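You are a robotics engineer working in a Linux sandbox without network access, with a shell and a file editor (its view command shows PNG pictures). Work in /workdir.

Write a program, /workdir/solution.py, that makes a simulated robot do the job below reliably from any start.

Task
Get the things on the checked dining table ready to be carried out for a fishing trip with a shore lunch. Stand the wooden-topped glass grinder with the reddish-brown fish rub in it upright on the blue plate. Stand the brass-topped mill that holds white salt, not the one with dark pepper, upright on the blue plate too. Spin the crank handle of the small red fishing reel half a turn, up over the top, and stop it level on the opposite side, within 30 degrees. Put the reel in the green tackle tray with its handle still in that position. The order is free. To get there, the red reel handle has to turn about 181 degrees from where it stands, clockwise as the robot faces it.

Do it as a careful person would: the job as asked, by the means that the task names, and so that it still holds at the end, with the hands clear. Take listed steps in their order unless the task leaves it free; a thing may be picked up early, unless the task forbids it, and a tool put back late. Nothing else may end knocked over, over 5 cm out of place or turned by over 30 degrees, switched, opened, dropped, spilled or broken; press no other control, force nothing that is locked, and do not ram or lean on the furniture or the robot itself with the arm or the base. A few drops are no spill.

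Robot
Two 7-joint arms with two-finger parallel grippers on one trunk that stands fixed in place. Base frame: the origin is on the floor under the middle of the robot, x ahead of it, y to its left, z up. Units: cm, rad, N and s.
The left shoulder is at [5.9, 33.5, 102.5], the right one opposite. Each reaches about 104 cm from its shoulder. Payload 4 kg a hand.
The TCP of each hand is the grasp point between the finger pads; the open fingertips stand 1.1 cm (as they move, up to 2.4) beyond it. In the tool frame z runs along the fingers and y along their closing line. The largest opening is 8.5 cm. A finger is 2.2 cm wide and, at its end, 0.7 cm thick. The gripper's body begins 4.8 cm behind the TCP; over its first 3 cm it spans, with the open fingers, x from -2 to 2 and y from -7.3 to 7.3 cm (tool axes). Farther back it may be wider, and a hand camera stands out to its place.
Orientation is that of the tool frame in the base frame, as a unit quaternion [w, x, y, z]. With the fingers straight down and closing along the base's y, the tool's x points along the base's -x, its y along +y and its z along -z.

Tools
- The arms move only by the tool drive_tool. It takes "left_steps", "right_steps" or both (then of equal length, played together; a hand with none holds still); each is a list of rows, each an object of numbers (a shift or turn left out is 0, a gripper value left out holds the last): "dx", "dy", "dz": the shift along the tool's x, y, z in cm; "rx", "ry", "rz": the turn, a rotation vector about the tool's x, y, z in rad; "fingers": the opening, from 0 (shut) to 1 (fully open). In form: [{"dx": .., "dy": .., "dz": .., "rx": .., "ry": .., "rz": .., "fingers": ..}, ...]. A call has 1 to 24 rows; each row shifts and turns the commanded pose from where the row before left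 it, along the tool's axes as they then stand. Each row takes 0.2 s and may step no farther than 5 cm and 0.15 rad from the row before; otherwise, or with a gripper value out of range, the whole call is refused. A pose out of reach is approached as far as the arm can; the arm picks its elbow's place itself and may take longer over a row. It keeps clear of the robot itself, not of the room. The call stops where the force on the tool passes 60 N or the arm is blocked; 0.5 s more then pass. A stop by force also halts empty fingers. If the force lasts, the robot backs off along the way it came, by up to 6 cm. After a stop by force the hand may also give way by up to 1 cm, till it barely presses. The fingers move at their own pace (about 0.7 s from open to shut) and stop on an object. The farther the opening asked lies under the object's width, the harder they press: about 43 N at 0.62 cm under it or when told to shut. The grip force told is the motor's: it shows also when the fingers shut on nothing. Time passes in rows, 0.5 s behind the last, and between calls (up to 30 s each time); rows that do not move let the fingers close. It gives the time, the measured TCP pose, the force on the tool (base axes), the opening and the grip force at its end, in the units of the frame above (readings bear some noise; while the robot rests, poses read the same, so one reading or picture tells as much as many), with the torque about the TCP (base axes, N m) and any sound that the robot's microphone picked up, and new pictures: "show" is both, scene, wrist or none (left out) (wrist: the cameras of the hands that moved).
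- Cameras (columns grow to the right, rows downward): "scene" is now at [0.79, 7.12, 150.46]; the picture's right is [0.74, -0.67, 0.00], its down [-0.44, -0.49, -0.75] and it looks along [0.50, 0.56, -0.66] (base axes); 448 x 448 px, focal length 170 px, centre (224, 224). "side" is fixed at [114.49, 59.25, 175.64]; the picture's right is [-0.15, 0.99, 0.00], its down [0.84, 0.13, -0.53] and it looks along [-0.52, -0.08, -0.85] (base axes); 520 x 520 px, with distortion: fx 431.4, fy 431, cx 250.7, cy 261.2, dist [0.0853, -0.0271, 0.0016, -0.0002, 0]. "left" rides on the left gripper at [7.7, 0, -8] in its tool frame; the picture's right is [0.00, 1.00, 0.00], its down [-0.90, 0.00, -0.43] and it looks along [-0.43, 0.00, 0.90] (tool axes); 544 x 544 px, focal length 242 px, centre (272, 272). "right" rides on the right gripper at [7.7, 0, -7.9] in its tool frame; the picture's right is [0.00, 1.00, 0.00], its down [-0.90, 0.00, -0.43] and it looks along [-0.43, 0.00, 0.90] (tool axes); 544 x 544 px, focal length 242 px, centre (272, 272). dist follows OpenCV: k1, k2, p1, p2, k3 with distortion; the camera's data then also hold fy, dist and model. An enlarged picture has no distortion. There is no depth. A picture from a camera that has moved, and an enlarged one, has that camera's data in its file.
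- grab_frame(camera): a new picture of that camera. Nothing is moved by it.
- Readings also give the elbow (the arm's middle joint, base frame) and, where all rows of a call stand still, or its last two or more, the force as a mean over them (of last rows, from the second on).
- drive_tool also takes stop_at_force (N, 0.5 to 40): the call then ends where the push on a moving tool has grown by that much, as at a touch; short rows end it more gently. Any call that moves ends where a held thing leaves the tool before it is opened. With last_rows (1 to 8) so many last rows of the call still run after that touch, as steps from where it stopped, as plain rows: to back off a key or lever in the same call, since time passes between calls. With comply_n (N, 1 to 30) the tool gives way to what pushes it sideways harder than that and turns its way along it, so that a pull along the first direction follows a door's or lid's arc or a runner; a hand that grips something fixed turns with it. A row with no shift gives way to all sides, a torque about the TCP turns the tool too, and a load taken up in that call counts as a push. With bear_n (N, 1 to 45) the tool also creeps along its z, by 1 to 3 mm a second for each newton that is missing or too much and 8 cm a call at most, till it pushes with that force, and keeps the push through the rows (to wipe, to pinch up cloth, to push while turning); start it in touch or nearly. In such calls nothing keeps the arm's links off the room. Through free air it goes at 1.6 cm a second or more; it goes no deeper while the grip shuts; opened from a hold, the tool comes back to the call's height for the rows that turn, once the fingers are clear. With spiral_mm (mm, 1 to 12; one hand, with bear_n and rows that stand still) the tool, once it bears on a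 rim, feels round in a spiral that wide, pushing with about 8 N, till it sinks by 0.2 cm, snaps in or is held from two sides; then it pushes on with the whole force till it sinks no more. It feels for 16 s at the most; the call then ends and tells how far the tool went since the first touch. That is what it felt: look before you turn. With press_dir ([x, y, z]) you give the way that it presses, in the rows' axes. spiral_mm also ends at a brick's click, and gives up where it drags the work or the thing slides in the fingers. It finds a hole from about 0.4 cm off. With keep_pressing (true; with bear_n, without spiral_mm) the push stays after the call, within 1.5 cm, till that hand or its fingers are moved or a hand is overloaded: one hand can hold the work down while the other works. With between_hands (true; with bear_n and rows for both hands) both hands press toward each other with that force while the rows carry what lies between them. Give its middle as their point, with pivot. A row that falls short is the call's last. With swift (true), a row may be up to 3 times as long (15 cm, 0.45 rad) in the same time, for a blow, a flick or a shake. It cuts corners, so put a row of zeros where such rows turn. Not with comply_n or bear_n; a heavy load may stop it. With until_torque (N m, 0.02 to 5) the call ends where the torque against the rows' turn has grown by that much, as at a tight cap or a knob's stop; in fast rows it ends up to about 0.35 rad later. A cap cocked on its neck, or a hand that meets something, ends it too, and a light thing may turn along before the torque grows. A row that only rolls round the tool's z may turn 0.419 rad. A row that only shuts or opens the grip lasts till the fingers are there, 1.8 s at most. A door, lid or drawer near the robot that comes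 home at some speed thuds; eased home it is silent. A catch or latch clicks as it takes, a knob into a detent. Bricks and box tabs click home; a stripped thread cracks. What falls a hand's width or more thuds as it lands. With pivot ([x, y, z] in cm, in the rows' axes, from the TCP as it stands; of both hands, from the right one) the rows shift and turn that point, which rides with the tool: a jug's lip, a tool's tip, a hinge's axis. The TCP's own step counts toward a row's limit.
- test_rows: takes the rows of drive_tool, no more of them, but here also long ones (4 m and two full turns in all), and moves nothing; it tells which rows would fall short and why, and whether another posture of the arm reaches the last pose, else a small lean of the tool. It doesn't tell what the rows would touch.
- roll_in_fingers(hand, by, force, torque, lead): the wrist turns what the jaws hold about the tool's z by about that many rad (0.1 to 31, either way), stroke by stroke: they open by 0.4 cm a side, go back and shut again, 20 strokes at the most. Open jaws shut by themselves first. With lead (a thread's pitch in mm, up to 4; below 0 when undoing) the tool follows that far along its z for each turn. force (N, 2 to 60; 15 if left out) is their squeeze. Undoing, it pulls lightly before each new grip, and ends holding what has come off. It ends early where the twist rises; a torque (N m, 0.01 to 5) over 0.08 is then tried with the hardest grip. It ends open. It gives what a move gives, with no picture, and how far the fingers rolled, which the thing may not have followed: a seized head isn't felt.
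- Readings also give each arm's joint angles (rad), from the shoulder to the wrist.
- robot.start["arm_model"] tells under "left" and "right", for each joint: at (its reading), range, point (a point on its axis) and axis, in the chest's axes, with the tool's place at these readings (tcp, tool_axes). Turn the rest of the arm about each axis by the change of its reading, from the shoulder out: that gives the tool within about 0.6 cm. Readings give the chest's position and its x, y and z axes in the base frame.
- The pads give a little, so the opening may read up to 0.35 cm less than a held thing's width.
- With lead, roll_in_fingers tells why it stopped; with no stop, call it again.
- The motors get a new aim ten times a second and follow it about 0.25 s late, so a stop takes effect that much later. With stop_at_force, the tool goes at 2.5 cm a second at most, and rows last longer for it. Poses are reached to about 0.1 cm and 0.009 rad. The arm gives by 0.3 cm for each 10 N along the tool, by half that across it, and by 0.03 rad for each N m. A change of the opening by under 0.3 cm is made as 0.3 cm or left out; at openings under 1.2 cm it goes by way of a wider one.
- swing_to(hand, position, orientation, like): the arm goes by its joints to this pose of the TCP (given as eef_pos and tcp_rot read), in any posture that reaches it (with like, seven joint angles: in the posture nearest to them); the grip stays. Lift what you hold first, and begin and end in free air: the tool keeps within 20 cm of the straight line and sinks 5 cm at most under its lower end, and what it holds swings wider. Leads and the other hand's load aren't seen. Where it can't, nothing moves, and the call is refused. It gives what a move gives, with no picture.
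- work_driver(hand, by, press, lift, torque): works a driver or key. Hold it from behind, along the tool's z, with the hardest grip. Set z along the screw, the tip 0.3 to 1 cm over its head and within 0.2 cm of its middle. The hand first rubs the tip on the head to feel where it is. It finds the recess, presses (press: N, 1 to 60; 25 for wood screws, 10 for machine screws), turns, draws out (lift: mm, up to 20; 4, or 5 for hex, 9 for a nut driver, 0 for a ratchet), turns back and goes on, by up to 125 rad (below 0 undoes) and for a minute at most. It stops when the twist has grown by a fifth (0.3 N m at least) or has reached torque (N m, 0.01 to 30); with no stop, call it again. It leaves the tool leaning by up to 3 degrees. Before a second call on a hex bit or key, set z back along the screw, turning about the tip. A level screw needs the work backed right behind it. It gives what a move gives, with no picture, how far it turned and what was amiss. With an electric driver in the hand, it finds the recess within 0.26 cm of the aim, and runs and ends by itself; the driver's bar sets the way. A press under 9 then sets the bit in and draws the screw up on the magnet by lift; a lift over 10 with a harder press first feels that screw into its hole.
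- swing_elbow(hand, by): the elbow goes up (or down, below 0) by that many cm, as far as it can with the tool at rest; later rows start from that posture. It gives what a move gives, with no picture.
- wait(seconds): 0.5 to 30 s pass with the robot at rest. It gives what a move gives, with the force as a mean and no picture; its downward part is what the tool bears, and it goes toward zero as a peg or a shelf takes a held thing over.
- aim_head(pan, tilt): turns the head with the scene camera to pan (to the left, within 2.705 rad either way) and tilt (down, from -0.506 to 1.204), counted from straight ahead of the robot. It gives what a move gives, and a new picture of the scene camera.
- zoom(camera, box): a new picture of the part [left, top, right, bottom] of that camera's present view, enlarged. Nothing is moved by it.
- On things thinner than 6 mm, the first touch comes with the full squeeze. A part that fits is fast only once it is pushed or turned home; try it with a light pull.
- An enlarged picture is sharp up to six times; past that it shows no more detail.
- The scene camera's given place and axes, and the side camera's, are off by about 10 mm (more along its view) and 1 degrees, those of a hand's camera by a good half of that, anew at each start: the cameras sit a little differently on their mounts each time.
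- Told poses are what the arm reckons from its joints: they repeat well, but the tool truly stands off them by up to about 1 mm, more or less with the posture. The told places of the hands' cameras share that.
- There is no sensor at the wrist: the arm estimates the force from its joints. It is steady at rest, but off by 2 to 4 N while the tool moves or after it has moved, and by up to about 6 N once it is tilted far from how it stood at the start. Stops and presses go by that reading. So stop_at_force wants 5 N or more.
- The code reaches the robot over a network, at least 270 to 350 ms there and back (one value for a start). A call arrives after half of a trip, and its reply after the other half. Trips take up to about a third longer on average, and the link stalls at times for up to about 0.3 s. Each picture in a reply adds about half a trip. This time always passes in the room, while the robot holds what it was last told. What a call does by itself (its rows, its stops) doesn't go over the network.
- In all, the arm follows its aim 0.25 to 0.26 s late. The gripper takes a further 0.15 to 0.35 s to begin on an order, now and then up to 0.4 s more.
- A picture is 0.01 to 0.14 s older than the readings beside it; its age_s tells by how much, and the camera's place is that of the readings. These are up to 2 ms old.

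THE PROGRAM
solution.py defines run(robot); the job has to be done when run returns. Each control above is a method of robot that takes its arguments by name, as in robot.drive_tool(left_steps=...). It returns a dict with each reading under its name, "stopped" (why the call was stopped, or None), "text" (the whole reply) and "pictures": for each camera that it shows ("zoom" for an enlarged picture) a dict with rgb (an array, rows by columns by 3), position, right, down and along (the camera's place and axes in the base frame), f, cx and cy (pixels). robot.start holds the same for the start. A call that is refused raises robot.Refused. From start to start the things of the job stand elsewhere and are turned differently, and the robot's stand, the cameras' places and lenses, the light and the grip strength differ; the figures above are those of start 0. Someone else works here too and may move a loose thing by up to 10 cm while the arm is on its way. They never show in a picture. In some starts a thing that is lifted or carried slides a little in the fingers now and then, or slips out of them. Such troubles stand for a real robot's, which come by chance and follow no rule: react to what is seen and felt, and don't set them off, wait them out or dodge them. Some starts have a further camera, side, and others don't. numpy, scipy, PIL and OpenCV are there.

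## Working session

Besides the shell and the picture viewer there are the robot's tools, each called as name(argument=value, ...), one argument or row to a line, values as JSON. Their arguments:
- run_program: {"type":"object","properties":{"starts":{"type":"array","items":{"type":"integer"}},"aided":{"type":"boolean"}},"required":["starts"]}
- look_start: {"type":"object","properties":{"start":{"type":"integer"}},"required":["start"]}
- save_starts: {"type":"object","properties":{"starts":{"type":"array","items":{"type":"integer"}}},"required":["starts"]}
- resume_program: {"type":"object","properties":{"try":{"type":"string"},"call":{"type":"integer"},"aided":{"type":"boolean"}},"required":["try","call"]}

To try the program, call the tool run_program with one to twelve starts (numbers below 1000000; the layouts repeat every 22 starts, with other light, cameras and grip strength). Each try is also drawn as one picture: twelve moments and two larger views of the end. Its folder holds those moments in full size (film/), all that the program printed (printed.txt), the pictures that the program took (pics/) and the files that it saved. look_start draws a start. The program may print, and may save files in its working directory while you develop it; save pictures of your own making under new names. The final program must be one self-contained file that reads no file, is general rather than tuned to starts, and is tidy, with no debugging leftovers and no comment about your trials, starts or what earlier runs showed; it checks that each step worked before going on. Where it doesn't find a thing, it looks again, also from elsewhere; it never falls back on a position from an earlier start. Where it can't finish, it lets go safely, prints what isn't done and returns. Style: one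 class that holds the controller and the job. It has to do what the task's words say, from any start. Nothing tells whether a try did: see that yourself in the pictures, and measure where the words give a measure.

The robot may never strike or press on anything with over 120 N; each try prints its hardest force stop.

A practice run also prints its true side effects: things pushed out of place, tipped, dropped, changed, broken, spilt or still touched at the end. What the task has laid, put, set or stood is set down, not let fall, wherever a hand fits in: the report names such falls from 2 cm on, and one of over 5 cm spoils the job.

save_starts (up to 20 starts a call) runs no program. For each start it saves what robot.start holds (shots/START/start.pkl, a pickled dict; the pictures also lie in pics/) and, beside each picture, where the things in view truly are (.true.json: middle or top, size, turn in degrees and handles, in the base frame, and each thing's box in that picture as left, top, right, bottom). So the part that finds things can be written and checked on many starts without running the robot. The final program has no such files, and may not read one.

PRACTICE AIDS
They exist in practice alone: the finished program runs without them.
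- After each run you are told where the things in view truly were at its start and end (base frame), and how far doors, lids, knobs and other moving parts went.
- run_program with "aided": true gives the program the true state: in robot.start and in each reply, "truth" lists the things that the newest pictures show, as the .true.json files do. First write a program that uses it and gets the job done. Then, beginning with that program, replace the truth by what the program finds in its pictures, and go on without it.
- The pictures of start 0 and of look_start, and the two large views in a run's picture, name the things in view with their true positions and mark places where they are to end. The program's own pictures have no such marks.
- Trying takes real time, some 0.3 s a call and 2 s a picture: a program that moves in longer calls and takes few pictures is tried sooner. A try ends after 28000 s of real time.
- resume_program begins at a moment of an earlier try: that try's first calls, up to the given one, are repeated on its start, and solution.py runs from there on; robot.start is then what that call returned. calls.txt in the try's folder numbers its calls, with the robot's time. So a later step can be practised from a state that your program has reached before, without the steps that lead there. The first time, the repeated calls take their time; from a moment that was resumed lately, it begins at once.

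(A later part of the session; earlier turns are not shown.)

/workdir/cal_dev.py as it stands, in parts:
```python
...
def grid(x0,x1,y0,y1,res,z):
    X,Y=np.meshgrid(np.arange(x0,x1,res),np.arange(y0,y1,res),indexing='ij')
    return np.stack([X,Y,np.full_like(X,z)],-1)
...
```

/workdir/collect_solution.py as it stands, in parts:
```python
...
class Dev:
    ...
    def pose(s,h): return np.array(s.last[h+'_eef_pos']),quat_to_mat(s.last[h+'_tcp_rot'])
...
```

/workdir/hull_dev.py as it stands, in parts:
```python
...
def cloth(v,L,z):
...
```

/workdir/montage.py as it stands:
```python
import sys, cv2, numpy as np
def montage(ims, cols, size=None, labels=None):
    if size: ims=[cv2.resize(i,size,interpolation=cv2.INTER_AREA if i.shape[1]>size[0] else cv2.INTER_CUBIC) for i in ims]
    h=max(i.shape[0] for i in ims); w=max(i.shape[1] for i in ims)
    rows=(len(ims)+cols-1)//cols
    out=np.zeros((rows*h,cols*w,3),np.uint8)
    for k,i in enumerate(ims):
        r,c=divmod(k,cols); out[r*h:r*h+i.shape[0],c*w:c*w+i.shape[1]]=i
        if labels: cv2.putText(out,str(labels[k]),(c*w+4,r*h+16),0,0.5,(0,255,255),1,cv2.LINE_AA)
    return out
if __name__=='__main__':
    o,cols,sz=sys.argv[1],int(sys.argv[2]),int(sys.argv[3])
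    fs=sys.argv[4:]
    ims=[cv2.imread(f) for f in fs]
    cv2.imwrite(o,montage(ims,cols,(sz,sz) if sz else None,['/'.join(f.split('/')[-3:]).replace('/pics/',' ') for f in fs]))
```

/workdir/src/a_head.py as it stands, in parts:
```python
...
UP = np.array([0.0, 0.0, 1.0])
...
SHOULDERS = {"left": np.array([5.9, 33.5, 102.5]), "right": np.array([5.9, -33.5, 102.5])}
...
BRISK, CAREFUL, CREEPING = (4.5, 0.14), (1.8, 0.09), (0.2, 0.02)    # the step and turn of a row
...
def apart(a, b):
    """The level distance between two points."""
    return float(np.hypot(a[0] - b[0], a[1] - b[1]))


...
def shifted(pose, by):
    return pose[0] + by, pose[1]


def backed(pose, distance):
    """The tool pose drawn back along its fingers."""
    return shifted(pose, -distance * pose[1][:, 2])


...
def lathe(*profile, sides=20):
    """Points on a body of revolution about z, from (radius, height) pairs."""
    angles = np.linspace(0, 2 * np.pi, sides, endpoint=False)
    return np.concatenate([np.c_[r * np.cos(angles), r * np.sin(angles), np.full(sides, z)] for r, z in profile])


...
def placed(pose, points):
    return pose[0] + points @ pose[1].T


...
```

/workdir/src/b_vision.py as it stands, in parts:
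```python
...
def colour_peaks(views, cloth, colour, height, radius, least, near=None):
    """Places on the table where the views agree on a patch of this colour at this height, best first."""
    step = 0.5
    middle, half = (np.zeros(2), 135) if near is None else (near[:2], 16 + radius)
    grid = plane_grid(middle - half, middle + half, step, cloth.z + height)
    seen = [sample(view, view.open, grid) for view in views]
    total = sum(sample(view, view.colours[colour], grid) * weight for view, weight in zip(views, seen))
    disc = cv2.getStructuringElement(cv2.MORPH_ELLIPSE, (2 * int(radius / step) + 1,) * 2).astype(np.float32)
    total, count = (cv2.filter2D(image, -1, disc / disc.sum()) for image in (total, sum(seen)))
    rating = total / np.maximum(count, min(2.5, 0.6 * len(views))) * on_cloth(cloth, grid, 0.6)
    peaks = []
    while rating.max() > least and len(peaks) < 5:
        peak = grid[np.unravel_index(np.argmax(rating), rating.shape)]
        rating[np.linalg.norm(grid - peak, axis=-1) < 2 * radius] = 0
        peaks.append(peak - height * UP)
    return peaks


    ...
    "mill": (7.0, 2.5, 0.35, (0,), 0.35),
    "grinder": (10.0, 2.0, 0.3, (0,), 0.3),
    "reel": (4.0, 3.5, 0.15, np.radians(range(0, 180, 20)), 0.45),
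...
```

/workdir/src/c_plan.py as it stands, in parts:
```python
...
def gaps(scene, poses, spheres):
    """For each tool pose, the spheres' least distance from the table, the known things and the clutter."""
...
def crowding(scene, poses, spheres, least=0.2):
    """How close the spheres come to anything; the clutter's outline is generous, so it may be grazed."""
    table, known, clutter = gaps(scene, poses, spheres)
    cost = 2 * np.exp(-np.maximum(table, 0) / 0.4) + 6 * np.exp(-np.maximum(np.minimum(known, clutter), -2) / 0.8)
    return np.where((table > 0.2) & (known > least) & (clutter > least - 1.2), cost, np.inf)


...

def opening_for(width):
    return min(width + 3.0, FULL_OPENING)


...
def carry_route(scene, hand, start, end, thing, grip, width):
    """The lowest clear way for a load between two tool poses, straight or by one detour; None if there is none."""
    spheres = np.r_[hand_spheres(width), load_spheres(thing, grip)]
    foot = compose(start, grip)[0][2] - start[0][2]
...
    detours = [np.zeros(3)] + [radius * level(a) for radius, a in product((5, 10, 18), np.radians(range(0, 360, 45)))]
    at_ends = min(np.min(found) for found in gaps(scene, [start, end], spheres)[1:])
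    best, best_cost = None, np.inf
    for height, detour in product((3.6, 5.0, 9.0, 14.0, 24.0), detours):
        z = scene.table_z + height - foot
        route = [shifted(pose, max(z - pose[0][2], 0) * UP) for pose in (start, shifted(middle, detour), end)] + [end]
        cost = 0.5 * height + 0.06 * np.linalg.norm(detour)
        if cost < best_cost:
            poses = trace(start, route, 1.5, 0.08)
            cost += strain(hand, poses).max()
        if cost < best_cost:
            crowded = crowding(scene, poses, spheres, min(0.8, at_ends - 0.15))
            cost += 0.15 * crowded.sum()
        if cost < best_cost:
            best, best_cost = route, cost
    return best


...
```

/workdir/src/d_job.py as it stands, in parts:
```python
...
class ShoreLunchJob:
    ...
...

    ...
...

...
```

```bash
        self.direction = 0.8 * robot.start["head pan, tilt"][0]
        self.mounts = self.cloth = self.crank_goal = None
        self.things = {}
        self.clutter = np.zeros((0, 3))

    # ------------------------------------------------------------ moving

    def call(self, control, **arguments):
        try:
            reply = getattr(self.robot, control)(**arguments)
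        except self.robot.Refused as refusal:
            raise Trouble(f"{control} was refused: {refusal}") from refusal
        if "left_eef_pos" in reply:
            self.reading = reply
        return reply

    def tool(self, hand):
        w, x, y, z = self.reading[f"{hand}_tcp_rot"]
        return np.array(self.reading[f"{hand}_eef_pos"], float), Rotation.from_quat([x, y, z, w]).as_matrix()

    def gap(self, hand):
        return self.reading[f"{hand}_finger_gap"]

    def rows(self, hand, poses):
        steps = [compose(inverse(a), b) for a, b in zip([self.tool(hand)] + poses, poses)]
        return [dict(zip(("dx", "dy", "dz", "rx", "ry", "rz"), map(float, (*shift, *turn_of(rotation)))))
                for shift, rotation in steps]

    def drive(self, hand, route, pace, opening=None, **options):
        """Follow the route. Returns why the robot stopped early, if it did."""
        rows = self.rows(hand, trace(self.tool(hand), route, *pace))
        if opening is not None:
            rows[0]["fingers"] = opening / FULL_OPENING
        for first in range(0, len(rows), 24):
            stopped = self.call("drive_tool", **{f"{hand}_steps": rows[first:first + 24]}, **options)["stopped"]
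            if stopped:
                return stopped
        return None

    def move(self, hand, route, pace=BRISK, **options):
        """Follow the route and insist on getting to its end."""
        stopped = self.drive(hand, route, pace, **options)
        shift, rotation = compose(inverse(self.tool(hand)), route[-1])
        if stopped or np.linalg.norm(shift) > 1.5 or np.linalg.norm(turn_of(rotation)) > 0.08:
            raise Trouble(f"the {hand} hand didn't get there ({stopped or 'out of reach'})")

    def reaches(self, hand, route):
        poses = trace(self.tool(hand), route, 400, 1.5)
        return "fall short" not in self.call("test_rows", **{f"{hand}_steps": self.rows(hand, poses)[:24]})["text"]

    def set_fingers(self, hand, opening):
        self.call("drive_tool", **{f"{hand}_steps": [{"fingers": min(opening / FULL_OPENING, 1.0)}]})

    def park(self, hand):
        """Raise the empty hand and bring the arm out of the way, into its usual posture."""
        position, rotation = self.tool(hand)
        if position[2] < USUAL_TABLE_HEIGHT + 20:
            self.drive(hand, [backed((position, rotation), np.clip(USUAL_TABLE_HEIGHT + 20 - position[2], 0, 9))], CAREFUL)
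        pose = self.tool(hand)
        self.drive(hand, [shifted(pose, max(USUAL_TABLE_HEIGHT + 34 - pose[0][2], 0) * UP)], BRISK, opening=FULL_OPENING)
        position, rotation = survey_poses(hand, self.direction)[0]
        azimuth = heading_of(position - WRIST_TO_TCP * rotation[:, 2] - SHOULDERS[hand])
        x, y, z, w = Rotation.from_matrix(rotation).as_quat()
        self.call("swing_to", hand=hand, position=position.tolist(), orientation=[float(v) for v in (w, x, y, z)],
                  like=[float(-azimuth if hand == "left" else azimuth), 0.4, 0.0, 1.6, 0.0, 0.3, 0.0])

    def make_way(self, hand):
        """Park the other arm, unless it is parked."""
        other = HANDS[hand == "left"]
        if np.linalg.norm(self.tool(other)[0] - survey_poses(other, self.direction)[0][0]) > 2:
            self.park(other)

    # ------------------------------------------------------------ looking

    def picture(self, hand):
        picture = self.call("grab_frame", camera=hand)["pictures"][hand]
        return make_view(hand, picture, self.tool(hand), self.gap(hand))

    def prepare(self, view):
        remount(view, self.mounts[view.camera])
        mark_hand(view)
        mark_colours(view, self.cloth)
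        return view

    def look(self, hand):
        return self.prepare(self.picture(hand))

    def survey(self, aside=0.0):
        """Look over the table with both hands and find everything on it anew."""
        views = []
        for hand in HANDS:
            self.make_way(hand)
        for hand in HANDS:
            for pose in survey_poses(hand, self.direction + aside)[::-1]:
                self.drive(hand, [pose], BRISK)
                views.append(self.picture(hand))
            self.make_way(HANDS[hand == "left"])
        if self.mounts is None:
            self.mounts, self.cloth = calibrate(views)
        views = [self.prepare(view) for view in views]
        found = []
        for kind in SEARCHES:
            found += find_standing(views, self.cloth, kind, found)
        self.things = {f"other {k}": thing for k, thing in enumerate(found)}
        for kind in SEARCHES:
            ratings = {name: filling_rating(views, thing, found) if kind in ("mill", "grinder") else thing.quality
                       for name, thing in self.things.items() if thing.kind == kind}
            if ratings and max(ratings.values()) > 0:
                self.things[kind] = self.things.pop(max(ratings, key=ratings.get))
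        grid = plane_grid((-40, -130), (135, 135), 0.5, self.cloth.z)
        heights = ndimage.grey_opening(carve_heights(views, self.cloth, grid, found), 3)[::2, ::2]
        self.clutter = np.concatenate([grid[::2, ::2][heights >= z] + z * UP for z in np.arange(1.5, 26)])

    def others(self, name):
        return [thing for key, thing in self.things.items() if key != name]

    def scene(self, without):
        """What the hand has to keep clear of while it handles the thing of that name."""
        points = [placed(thing.pose, SOLIDS[thing.kind]) for thing in self.others(without)]
        nowhere = np.zeros((1, 3))
        return SimpleNamespace(table_z=self.cloth.z, known=cKDTree(np.concatenate(points + [nowhere])),
                               clutter=cKDTree(np.r_[self.clutter, nowhere]))

    def track(self, name, views, leeway=1.5):
        """Fit the thing to new views; it has to be about where it was believed to be."""
        before = self.things[name]
        thing = refine(views, before, level_freedoms(before), self.others(name), 0.6)
        self.log("track", name, before, thing, views)
        if thing.quality < SEARCHES[thing.kind][4] or apart(thing.pose[0], before.pose[0]) > leeway:
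            raise Trouble(f"the {name} isn't where it was expected")
        self.things[name] = thing
        return thing

    def log(self, *what):
        pass

    # ------------------------------------------------------------ where things go

    def spots_in(self, container, name, hand):
        """Costs and poses for the thing on the plate or in the tray, beside what is there already."""
        base = self.things[container]
        floor = base.pose[0] + FLOOR_HEIGHTS[container] * UP
        yaws = [turn(angle * UP) for angle in np.radians(range(0, 360, 12))]
        if container == "tray":
            spots = [(0.1 * np.linalg.norm(offset), (floor + base.pose[1] @ offset, yaw))
                     for offset, yaw in product(box((-5, -2.5, 0, 2.5, 5), (-2, 0, 2), (0,)), yaws)]
            margins = [np.min(TRAY_HALF_INSIDE - np.abs(placed(compose(inverse(base.pose), pose), SOLIDS["reel"])[:, :2]))
                       for _, pose in spots]
            return [(cost + 3 * np.exp(-margin), pose) for (cost, pose), margin in zip(spots, margins) if margin > 0.7]
        radii = {"grinder": 2.4, "mill": 3.5}
        outward = heading_of(floor - SHOULDERS[hand])
        there = [other for other in self.others(name) if other.kind in radii and holds(base, other.pose[0])]
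        spots = []
        for angle in np.radians(range(-180, 180, 15)):
            point = floor + (PLATE_FLAT_RADIUS - 0.7 - radii[name]) * level(outward + angle)
            room = min((apart(point, other.pose[0]) - radii[other.kind] - radii[name] for other in there), default=None)
            if room is None and abs(angle) < 0.6:
                spots += [(3 * angle ** 2, (point, yaw)) for yaw in yaws]
            elif room is not None and room > 0.5:
                spots += [(6 * np.exp(-room / 0.6), (point, yaw)) for yaw in yaws]
        return spots

    def free_spots(self, name, hand):
        """Costs and poses for the thing on bare cloth, with room all round and within easy reach."""
        scene = self.scene(name)
        points = plane_grid((-40, -130), (135, 135), 3.0, self.cloth.z).reshape(-1, 3)
        points = points[on_cloth(self.cloth, points, -0.4)]
        room = np.minimum(scene.known.query(points)[0], scene.clutter.query(points)[0])
        costs = ((np.linalg.norm((points - SHOULDERS[hand])[:, :2], axis=1) - 62) / 8) ** 2 + 40 * np.exp(-room / 4)
        costs += 0.02 * np.linalg.norm(points - self.things[name].pose[0], axis=1)
        for other in self.others(name):
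            costs[[other.kind in FLOOR_HEIGHTS and apart(other.pose[0], point) < 14 for point in points]] = np.inf
        spots = []
        for k, angle in product([k for k in np.argsort(costs)[:6] if room[k] > 7], np.radians(range(0, 360, 20))):
            pose = points[k], turn(angle * UP)
            spots.append((costs[k] + abs(np.sin(angle - heading_of(points[k] - SHOULDERS[hand]))), pose))
        return [spot for spot in spots if np.isfinite(spot[0])]

    def spots(self, name, destination, hand):
        return self.free_spots(name, hand) if destination is None else self.spots_in(destination, name, hand)

    # ------------------------------------------------------------ picking and placing

    def plan_transfer(self, name, destination):
        """Choose the hand and the grasp with which the thing can be both taken and set down; None if there are none."""
        thing, scene, grasps = self.things[name], self.scene(name), grasps_of(self.things[name])
        options = []
        for hand in HANDS:
            costs = np.array([cost for cost, _, _ in grasps])
            for width in {width for _, _, width in grasps}:
                alike = [k for k, grasp in enumerate(grasps) if grasp[2] == width]
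                costs[alike] += visit_costs(scene, hand, [grasps[k][1] for k in alike], opening_for(width), HOVER)
            spots = self.spots(name, destination, hand)
            for k in np.argsort(costs)[:min(40, np.isfinite(costs).sum())]:
                _, pose, width = grasps[k]
                grip = compose(inverse(pose), thing.pose)
                options += [SimpleNamespace(cost=costs[k] + cost, hand=hand, grasp=pose, grip=grip, width=width, put=put)
                            for cost, put in put_options(scene, hand, grip, width, spots)[:1]]
        for plan in sorted(options, key=lambda option: option.cost)[:25]:
            lifted, over = shifted(plan.grasp, 1.5 * UP), shifted(plan.put, 1.5 * UP)
            route = carry_route(scene, plan.hand, lifted, over, thing, plan.grip, plan.width)
            if route is not None:
                self.make_way(plan.hand)
                way_in = travel_route(scene, self.tool(plan.hand), backed(plan.grasp, HOVER))
                if self.reaches(plan.hand, way_in + [plan.grasp] + route + [plan.put, backed(plan.put, HOVER)]):
                    return plan
        return None

    def pick(self, name, plan):
        """Go in on the thing, correcting by sight, and grip it. Returns its pose in the tool frame."""
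        hand, scene = plan.hand, self.scene(name)
        self.move(hand, travel_route(scene, self.tool(hand), backed(plan.grasp, HOVER)), opening=opening_for(plan.width))
        for distance in (4.5, 0.0):
            grasp = compose(self.track(name, [self.look(hand)]).pose, inverse(plan.grip))
            self.move(hand, [backed(grasp, distance + 3), backed(grasp, distance)], CAREFUL, stop_at_force=12)
        thing = self.track(name, [self.look(hand)], leeway=1.0)
        self.set_fingers(hand, 0)
        if abs(self.gap(hand) - plan.width) > 0.7:
            raise Trouble(f"the fingers didn't close on the {name}")
        return compose(inverse(self.tool(hand)), thing.pose)

    def see_load(self, name, hand, grip, view):
        """Fit the held thing to the view, and return its pose in the tool frame."""
        position, rotation = view.tool
        held = changed(self.things[name], pose=compose(view.tool, grip))
        freedoms = [sliding(axis) for axis in rotation.T] + [spinning(rotation[:, 1], inverse(grip)[0], 6.0)]
        fit = refine([view], held, freedoms, reach=0.5)
        self.log("load", name, held, fit, [view])
        self.things[name] = held
        return grip

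    def follow(self, destination, view):
        """Find the plate or the tray again, and move what stands in it along with it."""
        before = self.things[destination]
        try:
            self.track(destination, [view])
        except Trouble:
            found = find_standing([view], self.cloth, destination, self.others(destination), near=before.pose[0])
            if not found:
                raise
            self.things[destination] = found[0]

    def deliver(self, name, destination, hand, grip):
        """Carry the held thing low to its place, looking on the way, and set it down."""
        width = self.gap(hand)
        self.move(hand, [shifted(self.tool(hand), 1.5 * UP)], CAREFUL)
        grip = self.see_load(name, hand, grip, self.look(hand))
        for _ in range(12):
            scene, here = self.scene(name), self.tool(hand)
            options = put_options(scene, hand, grip, width, self.spots(name, destination, hand))
            options.sort(key=lambda option: option[0] + 0.3 * np.linalg.norm(turn_of(option[1][1] @ here[1].T))
                         + 0.1 * apart(option[1][0], here[0]))
            for _, put in options[:12]:
                route = carry_route(scene, hand, here, shifted(put, 1.5 * UP), self.things[name], grip, width)
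                if route is not None and self.reaches(hand, route + [put, backed(put, HOVER)]):
                    break
            else:
                raise Trouble(f"there is no way to set the {name} down")
            distance = apart(here[0], put[0])
            if distance < 1.5 and np.linalg.norm(turn_of(put[1] @ here[1].T)) < 0.3:
                return self.set_down(name, hand, grip, put)
            poses = trace(here, route[:-1], *CAREFUL)
            pause = 12.0 if distance > 18 else 0.0
            self.move(hand, [pose for pose in poses if apart(pose[0], put[0]) >= pause - 0.01], CAREFUL)
            view = self.look(hand)
            grip = self.see_load(name, hand, grip, view)
            if destination is not None:
                self.follow(destination, view)
        raise Trouble(f"the place for the {name} keeps changing")

    def set_down(self, name, hand, grip, put):
        """Lower the held thing until it bears, let go, draw back and see that it stands."""
        self.move(hand, [(np.r_[put[0][:2], self.tool(hand)[0][2]], put[1]), shifted(put, 1.2 * UP)], CAREFUL, stop_at_force=8)
        stopped = self.drive(hand, [shifted(put, -2.0 * UP)], CREEPING, stop_at_force=6)
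        self.log("down", name, stopped, self.tool(hand)[0][2] - put[0][2])
        self.things[name] = changed(self.things[name], pose=compose(put, grip))
        self.set_fingers(hand, self.gap(hand) + RELEASE)
        self.move(hand, [backed(self.tool(hand), HOVER)], CAREFUL)
        self.track(name, [self.look(hand)], leeway=2.5)

    def transfer(self, name, destination):
        """Bring the thing to the plate, the tray or (None) a free spot. Returns False if no way is found."""
        plan = self.plan_transfer(name, destination)
        self.log("plan", name, destination, plan)
        if plan is not None:
            self.deliver(name, destination, plan.hand, self.pick(name, plan))
        return plan is not None

    # ------------------------------------------------------------ the crank

    def plan_cranking(self):
        reel, scene = self.things["reel"], self.scene("reel")
        plans = [plan for hand in HANDS for plan in stroke_plans(scene, hand, reel, self.crank_goal)]
        for plan in sorted(plans, key=lambda option: option.cost)[:25]:
            poses = [knob_grasp(reel, crank, lean, plan.pitch, plan.side)
                     for crank, lean in product(np.linspace(reel.crank, self.crank_goal, 3), plan.leans)]
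            self.make_way(plan.hand)
            way_in = travel_route(scene, self.tool(plan.hand), backed(poses[1], KNOB_HOVER))
            if plan.cost < 8 and self.reaches(plan.hand, way_in + poses):
                return plan
        return None

    def turn_crank(self):
        """Pinch the knob and roll the hand round the crank's axis, stroke by stroke. Returns False if there is no room."""
        plan = self.plan_cranking()
        self.log("crank plan", plan)
        if plan is None:
            return False
        hand, (first, last) = plan.hand, plan.leans

        def at(lean, crank=None):
            reel = self.things["reel"]
            return knob_grasp(reel, reel.crank if crank is None else crank, lean, plan.pitch, plan.side)

        self.move(hand, travel_route(self.scene("reel"), self.tool(hand), backed(at(last), HOVER)), opening=KNOB_OPENING)
        self.track("reel", [self.look(hand)])
        self.move(hand, [backed(at(last), KNOB_HOVER)], CAREFUL)
        for _ in range(10):
            views = [self.look(hand)]
            self.move(hand, [backed(at(lean), KNOB_HOVER) for lean in np.linspace(last, first, 5)[1:]])
            reel = self.track("reel", views + [self.look(hand)])
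            remaining = self.crank_goal - reel.crank
            if abs(remaining) < 0.17:
                self.move(hand, [backed(self.tool(hand), HOVER - KNOB_HOVER)], CAREFUL)
                return True
            stroke = remaining / max(np.ceil(abs(remaining) / (last - first) - 0.15), 1)
            start = (first + last - stroke) / 2
            self.move(hand, [backed(at(start), KNOB_HOVER), backed(at(start), 2.5)], CAREFUL)
            self.move(hand, [at(start)], CAREFUL, stop_at_force=10)
            self.set_fingers(hand, KNOB_WIDTH - 0.45)
            self.log("knob", self.gap(hand), self.reading[f"{hand}_grip_force"])
            if self.gap(hand) > KNOB_WIDTH + 0.5:
                raise Trouble("the fingers closed on more than the knob")
            self.move(hand, [at(start + part, reel.crank + part) for part in np.linspace(0, stroke, 13)[1:]], CAREFUL)
            self.log("stroke", stroke, self.reading[f"{hand}_force"])
            self.set_fingers(hand, KNOB_OPENING)
            self.things["reel"] = changed(reel, crank=reel.crank + stroke)
            self.move(hand, [backed(self.tool(hand), KNOB_HOVER)], CAREFUL)
        raise Trouble("the crank doesn't follow")

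    # ------------------------------------------------------------ the steps

    def rests_in(self, name, container):
        if name not in self.things or container not in self.things:
            return False
        base, foot = self.things[container], self.things[name].pose[0]
        return holds(base, foot) and abs(foot[2] - base.pose[0][2] - FLOOR_HEIGHTS[container]) < 0.5

    def cranked(self):
        return "reel" in self.things and abs(self.things["reel"].crank - self.crank_goal) < 0.3

    def undone(self):
        checks = {"the grinder isn't on the plate": self.rests_in("grinder", "plate"),
                  "the salt mill isn't on the plate": self.rests_in("mill", "plate"),
                  "the reel's handle isn't turned": self.cranked(),
                  "the reel isn't in the tray": self.rests_in("reel", "tray")}
        return [text for text, done in checks.items() if not done]

    def bring(self, name, container):
        """Bring the thing into its container, by way of a free spot if no grasp serves both ends."""
        if name in self.things and container in self.things and not self.rests_in(name, container):
            if not (self.transfer(name, container) or self.transfer(name, None) and self.transfer(name, container)):
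                print(f"No way is found to bring the {name} to the {container}.")

    def work(self):
        self.bring("grinder", "plate")
        self.bring("mill", "plate")
        if "reel" in self.things and not self.cranked():
            if not (self.turn_crank() or self.transfer("reel", None) and self.turn_crank()):
                print("No way is found to turn the reel's handle.")
        if self.cranked():
            self.bring("reel", "tray")

    def let_go(self):
        """Set down whatever a hand still holds, open it and draw it back."""
        for hand in HANDS:
            if self.gap(hand) < FULL_OPENING - 0.3 and self.tool(hand)[0][2] < USUAL_TABLE_HEIGHT + 20:
                self.set_fingers(hand, self.gap(hand) + RELEASE)

    def run(self):
        for hand in HANDS:
            self.park(hand)
        for attempt in range(3):
            try:
                self.survey()
                if self.crank_goal is None and "reel" in self.things:
                    self.crank_goal = np.pi if np.cos(self.things["reel"].crank) > 0 else 0.0
                self.log("survey")
                if not self.undone():
                    break
                self.work()
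            except Trouble as trouble:
                print(f"Looking anew, since {trouble}.")
                self.let_go()
        for hand in HANDS:
            self.make_way(hand)
        print("Not done: " + "; ".join(self.undone()) + "." if self.undone() else "All is done.")


def run(robot):
    ShoreLunchJob(robot).run()
E
cat > src/e_dev.py <<'E'


# ---------------------------------------------------------------- development only
import pickle, time as _time
class DevJob(ShoreLunchJob):
    truth = {}
    n = 0
    NAMES={'plate':'enamel plate','tray':'sorting tray','mill':'brass salt mill','grinder':'spice grinder','reel':'casting reel'}
    def call(self, control, **a):
        reply = super().call(control, **a)
        self.n += 1
        for t in reply.get('truth') or []: self.truth[t['name']] = t
        if reply.get('stopped'): print('  #%d stopped:' % self.n, str(reply['stopped'])[:150])
        if 'fall short' in reply['text'] or 'out of reach' in reply['text']:
            print('  #%d' % self.n, [l[:170] for l in reply['text'].split('\n') if 'fall short' in l or 'out of reach' in l])
        return reply
    def err(self, name, t):
        s = '%s q %.2f' % (np.round(t.pose[0], 1), t.quality)
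        if t.kind in ('reel','tray'): s += ' yaw %.0f' % np.degrees(heading_of(t.pose[1][:, 0]))
        if t.crank is not None: s += ' crank %.0f kq %.2f' % (np.degrees(t.crank), t.knob_quality)
        T = self.truth.get(self.NAMES.get(name))
        if T:
            s += ' ERR %s' % np.round(t.pose[0] - np.r_[T['centre'][:2], T['foot_top_z'][0]], 2)
            if name == 'reel' and 'red reel handle' in self.truth: s += ' true %s' % (self.truth['red reel handle'].get('now'),)
        return s
    def keep(self, tag, views, *more):
        slim = [SimpleNamespace(**{k: v for k, v in vars(view).items() if k not in ('tint', 'colours', 'open', 'rgb')}, jpg=cv2.imencode('.png', view.rgb)[1]) for view in views]
        pickle.dump((slim, self.cloth, dict(self.things), dict(self.truth), *more), open('%03d_%s.pkl' % (self.n, tag), 'wb'))
    def prepare(self, view):
        self.recent = (getattr(self, 'recent', []) + [view])[-10:]
        return super().prepare(view)
    def log(self, what, *a):
        head = '#%d %.0fs %s' % (self.n, self.reading['time'], what)
        if what == 'track':
            print(head, a[0], self.err(a[0], a[2]), 'moved %.2f' % apart(a[1].pose[0], a[2].pose[0])); self.keep('track_' + a[0], a[3], a[1], a[2])
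        elif what == 'load':
            tool = a[3][0].tool
            print(head, a[0], self.err(a[0], a[2]), 'gap %.2f shift %s turn %s' % (a[3][0].gap, np.round((a[2].pose[0] - a[1].pose[0]) @ tool[1], 2), np.round(np.degrees(turn_of(a[2].pose[1] @ a[1].pose[1].T) @ tool[1]))))
            self.keep('load_' + a[0], a[3], a[1], a[2])
        elif what == 'survey':
            print(head, 'clutter', len(self.clutter))
            for n, t in self.things.items():
                if not n.startswith('other') or t.kind not in ('mill', 'grinder'): print('     ', n, self.err(n, t))
            self.keep('survey', self.recent, self.clutter, self.mounts)
        elif what == 'plan' and a[2] is not None:
            p = a[2]; d = lambda P: '%s tilt %.0f head %.0f' % (np.round(P[0], 1), np.degrees(np.arccos(-P[1][2, 2])), np.degrees(heading_of(P[1][:, 2])))
            print(head, a[0], a[1], p.hand, 'cost %.1f w %.1f' % (p.cost, p.width), d(p.grasp), '->', d(p.put))
        elif what == 'crank plan' and a[0] is not None:
            p = a[0]; print(head, p.hand, 'cost %.1f pitch %.0f side %d' % (p.cost, np.degrees(p.pitch), p.side), np.round(np.degrees(p.leans)))
        else:
            print(head, *[np.round(x, 2) if isinstance(x, (float, np.ndarray)) else str(x)[:60] for x in a])


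def run(robot):
    DevJob(robot).run()
E
cat > build.sh <<'E'
#!/bin/sh
cd /workdir
{ cat src/a_head.py; echo; echo; cat src/b_vision.py; echo; echo; cat src/c_plan.py src/d_job.py; } > job.py
if [ "$1" = dev ]; then cat job.py src/e_dev.py > solution.py; else cp job.py solution.py; fi
python -c "import ast;ast.parse(open('/workdir/solution.py').read())"
E
chmod +x build.sh; cp solution.py collect_solution.py; ./build.sh dev
cat > test_plan.py <<'E'
import sys,time,pickle,glob
from solution import *
import solution as S
class Fake:
    class Refused(Exception): pass
    def __init__(s): s.start={'head pan, tilt':[0,0],'time':0}
class Off(DevJob):
    def __init__(s,run):
        super().__init__(Fake()); raw,truth=pickle.load(open(run+'/survey.pkl','rb')); s.truth=truth
        s.raw=[make_view(c,p,t,8.5) for c,p,t in raw if c in HANDS]; s.k=0
        s.direction=0.8 if truth['enamel plate']['centre'][1]>70 else 0
    def make_way(s,h): pass
    def drive(s,*a,**k): pass
    def picture(s,h): s.k+=1; return s.raw[(s.k-1)%len(s.raw)]
    def tool(s,h): return survey_poses(h,s.direction)[0]
    def reaches(s,h,r): return True
    def keep(s,*a): pass
def top_view(j,name):
    im=np.zeros((175*3,265*3,3),np.uint8)+40
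    def px(p): return (int((135-p[1])*3),int((135-p[0])*3))
    for p in j.clutter: cv2.circle(im,px(p),2,(0,int(60+9*(p[2]-76)),int(255-9*(p[2]-76))),-1)
    for t in j.things.values():
        for p in placed(t.pose,SOLIDS[t.kind]): cv2.circle(im,px(p),0,(255,255,255),-1)
    cv2.imwrite(name,im[:330])
if __name__=='__main__':
  for run in sys.argv[1:]:
    print('=====',run); j=Off(run); t0=time.time(); j.survey(); j.crank_goal=np.pi; print('survey',round(time.time()-t0,1),list(j.things)); top_view(j,'v/top_%s.png'%run.split('start')[-1])
    for n,d in(('grinder','plate'),('mill','plate'),('reel','tray')):
        t0=time.time()
        if n=='reel':
            p=j.plan_cranking(); j.log('crank plan',p)
            if p is None: j.log('plan',n,None,j.plan_transfer(n,None))
        p=j.plan_transfer(n,d); j.log('plan',n,d,p)
        if p: j.things[n]=changed(j.things[n],pose=compose(p.put,p.grip))
        print('   t',round(time.time()-t0,1))
E
python test_plan.py runs/009_start38 runs/006_start1 runs/009_start33 runs/009_start22
```

```text
127:    middle = (start[0] + end[0]) / 2, turn(turn_of(end[1] @ start[1].T) / 2) @ start[1]
===== runs/009_start38
survey 8.2 ['other 2', 'other 5', 'other 6', 'plate', 'tray', 'mill', 'grinder', 'reel']
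#0 0s plan grinder plate left cost 0.1 w 4.7 [90.6 24.6 84.2] tilt 52 head -10 -> [69.1 21.5 84.7] tilt 52 head 14
   t 1.0
#0 0s plan mill plate left cost 3.2 w 7.0 [98.6 13.1 82.1] tilt 63 head -30 -> [62.1 22.  80.8] tilt 63 head 30
   t 1.6
#0 0s crank plan left cost 2.6 pitch 0 side -1 [18. 54.]
#0 0s plan reel tray right cost 2.9 w 4.6 [63.8 -6.3 80.4] tilt 27 head -6 -> [ 86.  -50.8  81.1] tilt 27 head -32
   t 1.1
===== runs/006_start1
survey 8.7 ['other 1', 'other 3', 'other 6', 'other 7', 'plate', 'tray', 'mill', 'grinder', 'reel']
#0 0s plan grinder plate left cost 0.3 w 4.7 [81.4  4.2 84.1] tilt 52 head 10 -> [70.6 40.2 84.6] tilt 52 head 34
   t 1.2
#0 0s plan mill plate left cost 2.6 w 7.0 [95.2 26.1 81.9] tilt 63 head 10 -> [63.7 38.6 80.8] tilt 63 head 46
   t 1.8
#0 0s crank plan None
#0 0s plan reel None right cost 11.3 w 4.6 [ 91.7 -16.   80.3] tilt 35 head -11 -> [64.7 -4.3 80.3] tilt 35 head 40
#0 0s plan reel tray right cost 10.2 w 4.6 [ 91.8 -16.2  80.3] tilt 32 head 22 -> [ 72.6 -31.4  81. ] tilt 32 head -51
   t 1.0
===== runs/009_start33
survey 7.7 ['other 2', 'other 5', 'plate', 'tray', 'mill', 'grinder', 'reel']
#0 0s plan grinder plate left cost 0.2 w 4.7 [86.5 12.  84.1] tilt 52 head 20 -> [80.9 47.8 84.6] tilt 52 head 8
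   t 1.0
#0 0s plan mill plate None
   t 24.5
#0 0s crank plan right cost 0.7 pitch 30 side 1 [-30.  30.]
#0 0s plan reel tray right cost 8.6 w 6.0 [ 83.1 -15.5  80. ] tilt 55 head 23 -> [ 92.4 -44.8  80.7] tilt 55 head 18
   t 0.4
===== runs/009_start22
survey 6.5 ['other 1', 'other 3', 'other 5', 'other 7', 'plate', 'tray', 'mill', 'grinder', 'reel']
#0 0s plan grinder plate left cost 0.6 w 4.7 [55.1 65.5 84.2] tilt 52 head 70 -> [21.8 93.5 84.7] tilt 52 head 46
   t 1.3
#0 0s plan mill plate left cost 6.4 w 7.0 [48.4 91.3 82.2] tilt 63 head -10 -> [19.2 87.  80.8] tilt 63 head 38
   t 19.6
#0 0s crank plan left cost 0.5 pitch 0 side 1 [-42.  18.]
#0 0s plan reel tray left cost 2.8 w 4.6 [58.5 52.8 80.4] tilt 36 head -11 -> [91.6 34.9 81.1] tilt 36 head -9
   t 0.9
```

```bash
cd /workdir && ls src v/top_* && python montage.py v/d.png 1 0 v/top_33.png v/top_22.png v/top_1.png
```

```text
v/top_1.png
v/top_22.png
v/top_33.png
v/top_38.png

src:
a_head.py
b_vision.py
c_plan.py
d_job.py
e_dev.py
```

View /workdir/v/d.png

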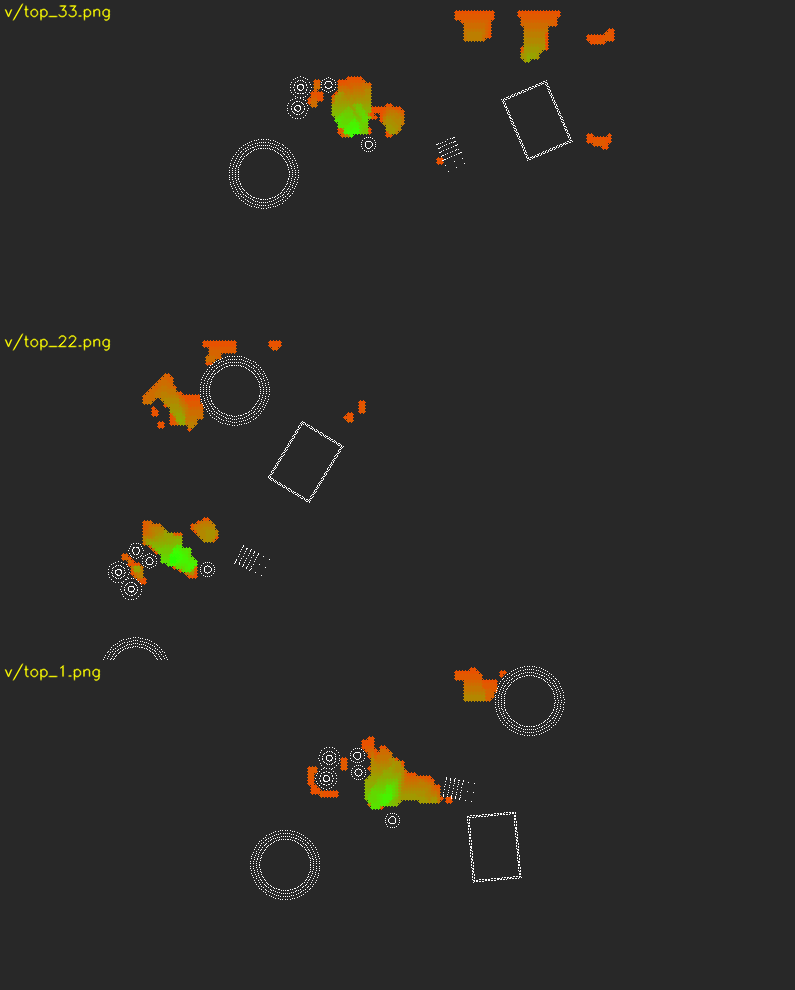

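```bash
cd /workdir && python - <<'E'
def sub(path,*pairs):
    s=open(path).read()
    for a,b in pairs:
        assert a in s,(path,a); s=s.replace(a,b)
    open(path,'w').write(s)
open('edit.py','w').write('''def sub(path,*pairs):
    s=open(path).read()
    for a,b in pairs:
        assert a in s,(path,a); s=s.replace(a,b)
    open(path,'w').write(s)
''')
sub('src/b_vision.py',('"grinder": (10.0, 2.0, 0.3, (0,), 0.3)','"grinder": (10.0, 2.0, 0.25, (0,), 0.2)'),
 ("    peaks = []\n","    rating *= np.min([np.linalg.norm(grid - shoulder, axis=-1) for shoulder in SHOULDERS.values()], axis=0) < 114\n    peaks = []\n"))
sub('src/c_plan.py',
("""    at_ends = min(np.min(found) for found in gaps(scene, [start, end], spheres)[1:])
""",""),
("""            crowded = crowding(scene, poses, spheres, min(0.8, at_ends - 0.15))
            cost += 0.15 * crowded.sum()
""","""            least = np.array([min(apart(pose[0], start[0]), apart(pose[0], end[0]), 4) / 4 - 0.2 for pose in poses])
            cost += 0.15 * crowding(scene, poses, spheres, least).sum()
"""),
("def opening_for(width):","def lifted(pose):\n    return shifted(backed(pose, 0.8), UP)\n\n\ndef opening_for(width):"))
sub('src/d_job.py',
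("""            lifted, over = shifted(plan.grasp, 1.5 * UP), shifted(plan.put, 1.5 * UP)
            route = carry_route(scene, plan.hand, lifted, over, thing, plan.grip, plan.width)
""","""            route = carry_route(scene, plan.hand, lifted(plan.grasp), shifted(plan.put, 1.5 * UP), thing, plan.grip, plan.width)
"""),
("self.move(hand, [shifted(self.tool(hand), 1.5 * UP)], CAREFUL)","self.move(hand, [lifted(self.tool(hand))], CAREFUL)"),
("""        self.clutter = np.concatenate([grid[::2, ::2][heights >= z] + z * UP for z in np.arange(1.5, 26)])
""","""        stands = [placed(thing.pose, lathe((3, -0.3), (5.5, -0.3))) for thing in found if thing.pose[0][2] > self.cloth.z + 1]
        self.clutter = np.concatenate([grid[::2, ::2][heights >= z] + z * UP for z in np.arange(1.5, 26)] + stands)
"""))
E
./build.sh dev; python test_plan.py runs/009_start33 runs/009_start22 runs/009_start36 runs/006_start3 runs/006_start4
```

```text
===== runs/009_start33
survey 10.9 ['other 2', 'other 5', 'plate', 'tray', 'mill', 'grinder', 'reel']
#0 0s plan grinder plate left cost 0.2 w 4.7 [86.5 12.  84.1] tilt 52 head 20 -> [80.9 47.8 84.6] tilt 52 head 8
   t 1.4
#0 0s plan mill plate left cost 2.6 w 7.0 [98.6 35.8 82.2] tilt 63 head -10 -> [73.9 46.6 80.8] tilt 63 head -10
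   t 1.3
#0 0s crank plan right cost 0.7 pitch 30 side 1 [-30.  30.]
#0 0s plan reel tray right cost 8.6 w 6.0 [ 83.1 -15.5  80. ] tilt 55 head 23 -> [ 92.4 -44.8  80.7] tilt 55 head 18
   t 0.7
===== runs/009_start22
survey 12.1 ['other 1', 'other 3', 'other 5', 'other 7', 'plate', 'tray', 'mill', 'grinder', 'reel']
#0 0s plan grinder plate left cost 0.6 w 4.7 [55.1 65.5 84.2] tilt 52 head 70 -> [21.8 93.5 84.7] tilt 52 head 46
   t 2.5
#0 0s plan mill plate left cost 2.6 w 7.0 [48.4 91.2 82.2] tilt 63 head 20 -> [21.  86.5 80.8] tilt 63 head 116
   t 3.4
#0 0s crank plan left cost 0.5 pitch 0 side 1 [-42.  18.]
#0 0s plan reel tray left cost 2.8 w 4.6 [58.5 52.8 80.4] tilt 36 head -11 -> [91.6 34.9 81.1] tilt 36 head -9
   t 1.8
===== runs/009_start36
survey 11.5 ['other 2', 'other 5', 'other 6', 'plate', 'tray', 'mill', 'grinder', 'reel']
#0 0s plan grinder plate right cost 0.1 w 4.7 [83.  11.9 84.2] tilt 52 head 30 -> [67.   8.9 84.7] tilt 52 head 30
   t 2.3
#0 0s plan mill plate left cost 2.9 w 7.0 [98.9 16.3 82.1] tilt 63 head -20 -> [61.2  4.9 80.8] tilt 63 head 16
   t 3.2
#0 0s crank plan None
#0 0s plan reel None right cost 5.3 w 4.6 [ 85.2 -14.1  80.4] tilt 32 head 44 -> [ 64.7 -63.8  80.4] tilt 32 head -33
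#0 0s plan reel tray right cost 3.2 w 4.6 [ 85.2 -14.1  80.4] tilt 38 head 49 -> [ 69.9 -32.4  81.1] tilt 38 head 68
   t 1.9
===== runs/006_start3
survey 11.9 ['other 2', 'other 5', 'other 6', 'other 7', 'plate', 'tray', 'mill', 'grinder', 'reel']
#0 0s plan grinder plate left cost 1.6 w 4.7 [100.1  24.2  84.1] tilt 69 head -10 -> [69.5 11.4 84.6] tilt 69 head -46
   t 0.8
#0 0s plan mill plate left cost 4.9 w 7.0 [98.8 13.5 82.3] tilt 57 head -30 -> [63.2 14.4 80.9] tilt 57 head -54
   t 1.9
#0 0s crank plan right cost 0.9 pitch 0 side 1 [-60.   0.]
#0 0s plan reel tray right cost 5.3 w 4.6 [ 66.5 -16.5  80.4] tilt 38 head -51 -> [ 94.8 -36.8  81.1] tilt 38 head -4
   t 0.9
===== runs/006_start4
survey 11.7 ['other 2', 'other 5', 'other 6', 'plate', 'tray', 'mill', 'grinder', 'reel']
#0 0s plan grinder plate left cost 0.3 w 4.7 [ 25.9 106.1  84.2] tilt 52 head 70 -> [33.5 86.7 84.7] tilt 52 head 94
   t 2.4
#0 0s plan mill plate left cost 2.8 w 7.0 [ 45.7 101.2  82.2] tilt 63 head 10 -> [29.3 81.  80.8] tilt 63 head 22
   t 2.2
#0 0s crank plan left cost 0.8 pitch 0 side -1 [-24.  36.]
#0 0s plan reel tray left cost 2.3 w 4.6 [52.3 59.9 80.5] tilt 27 head 102 -> [80.4 62.7 81.2] tilt 27 head 56
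   t 1.5
```

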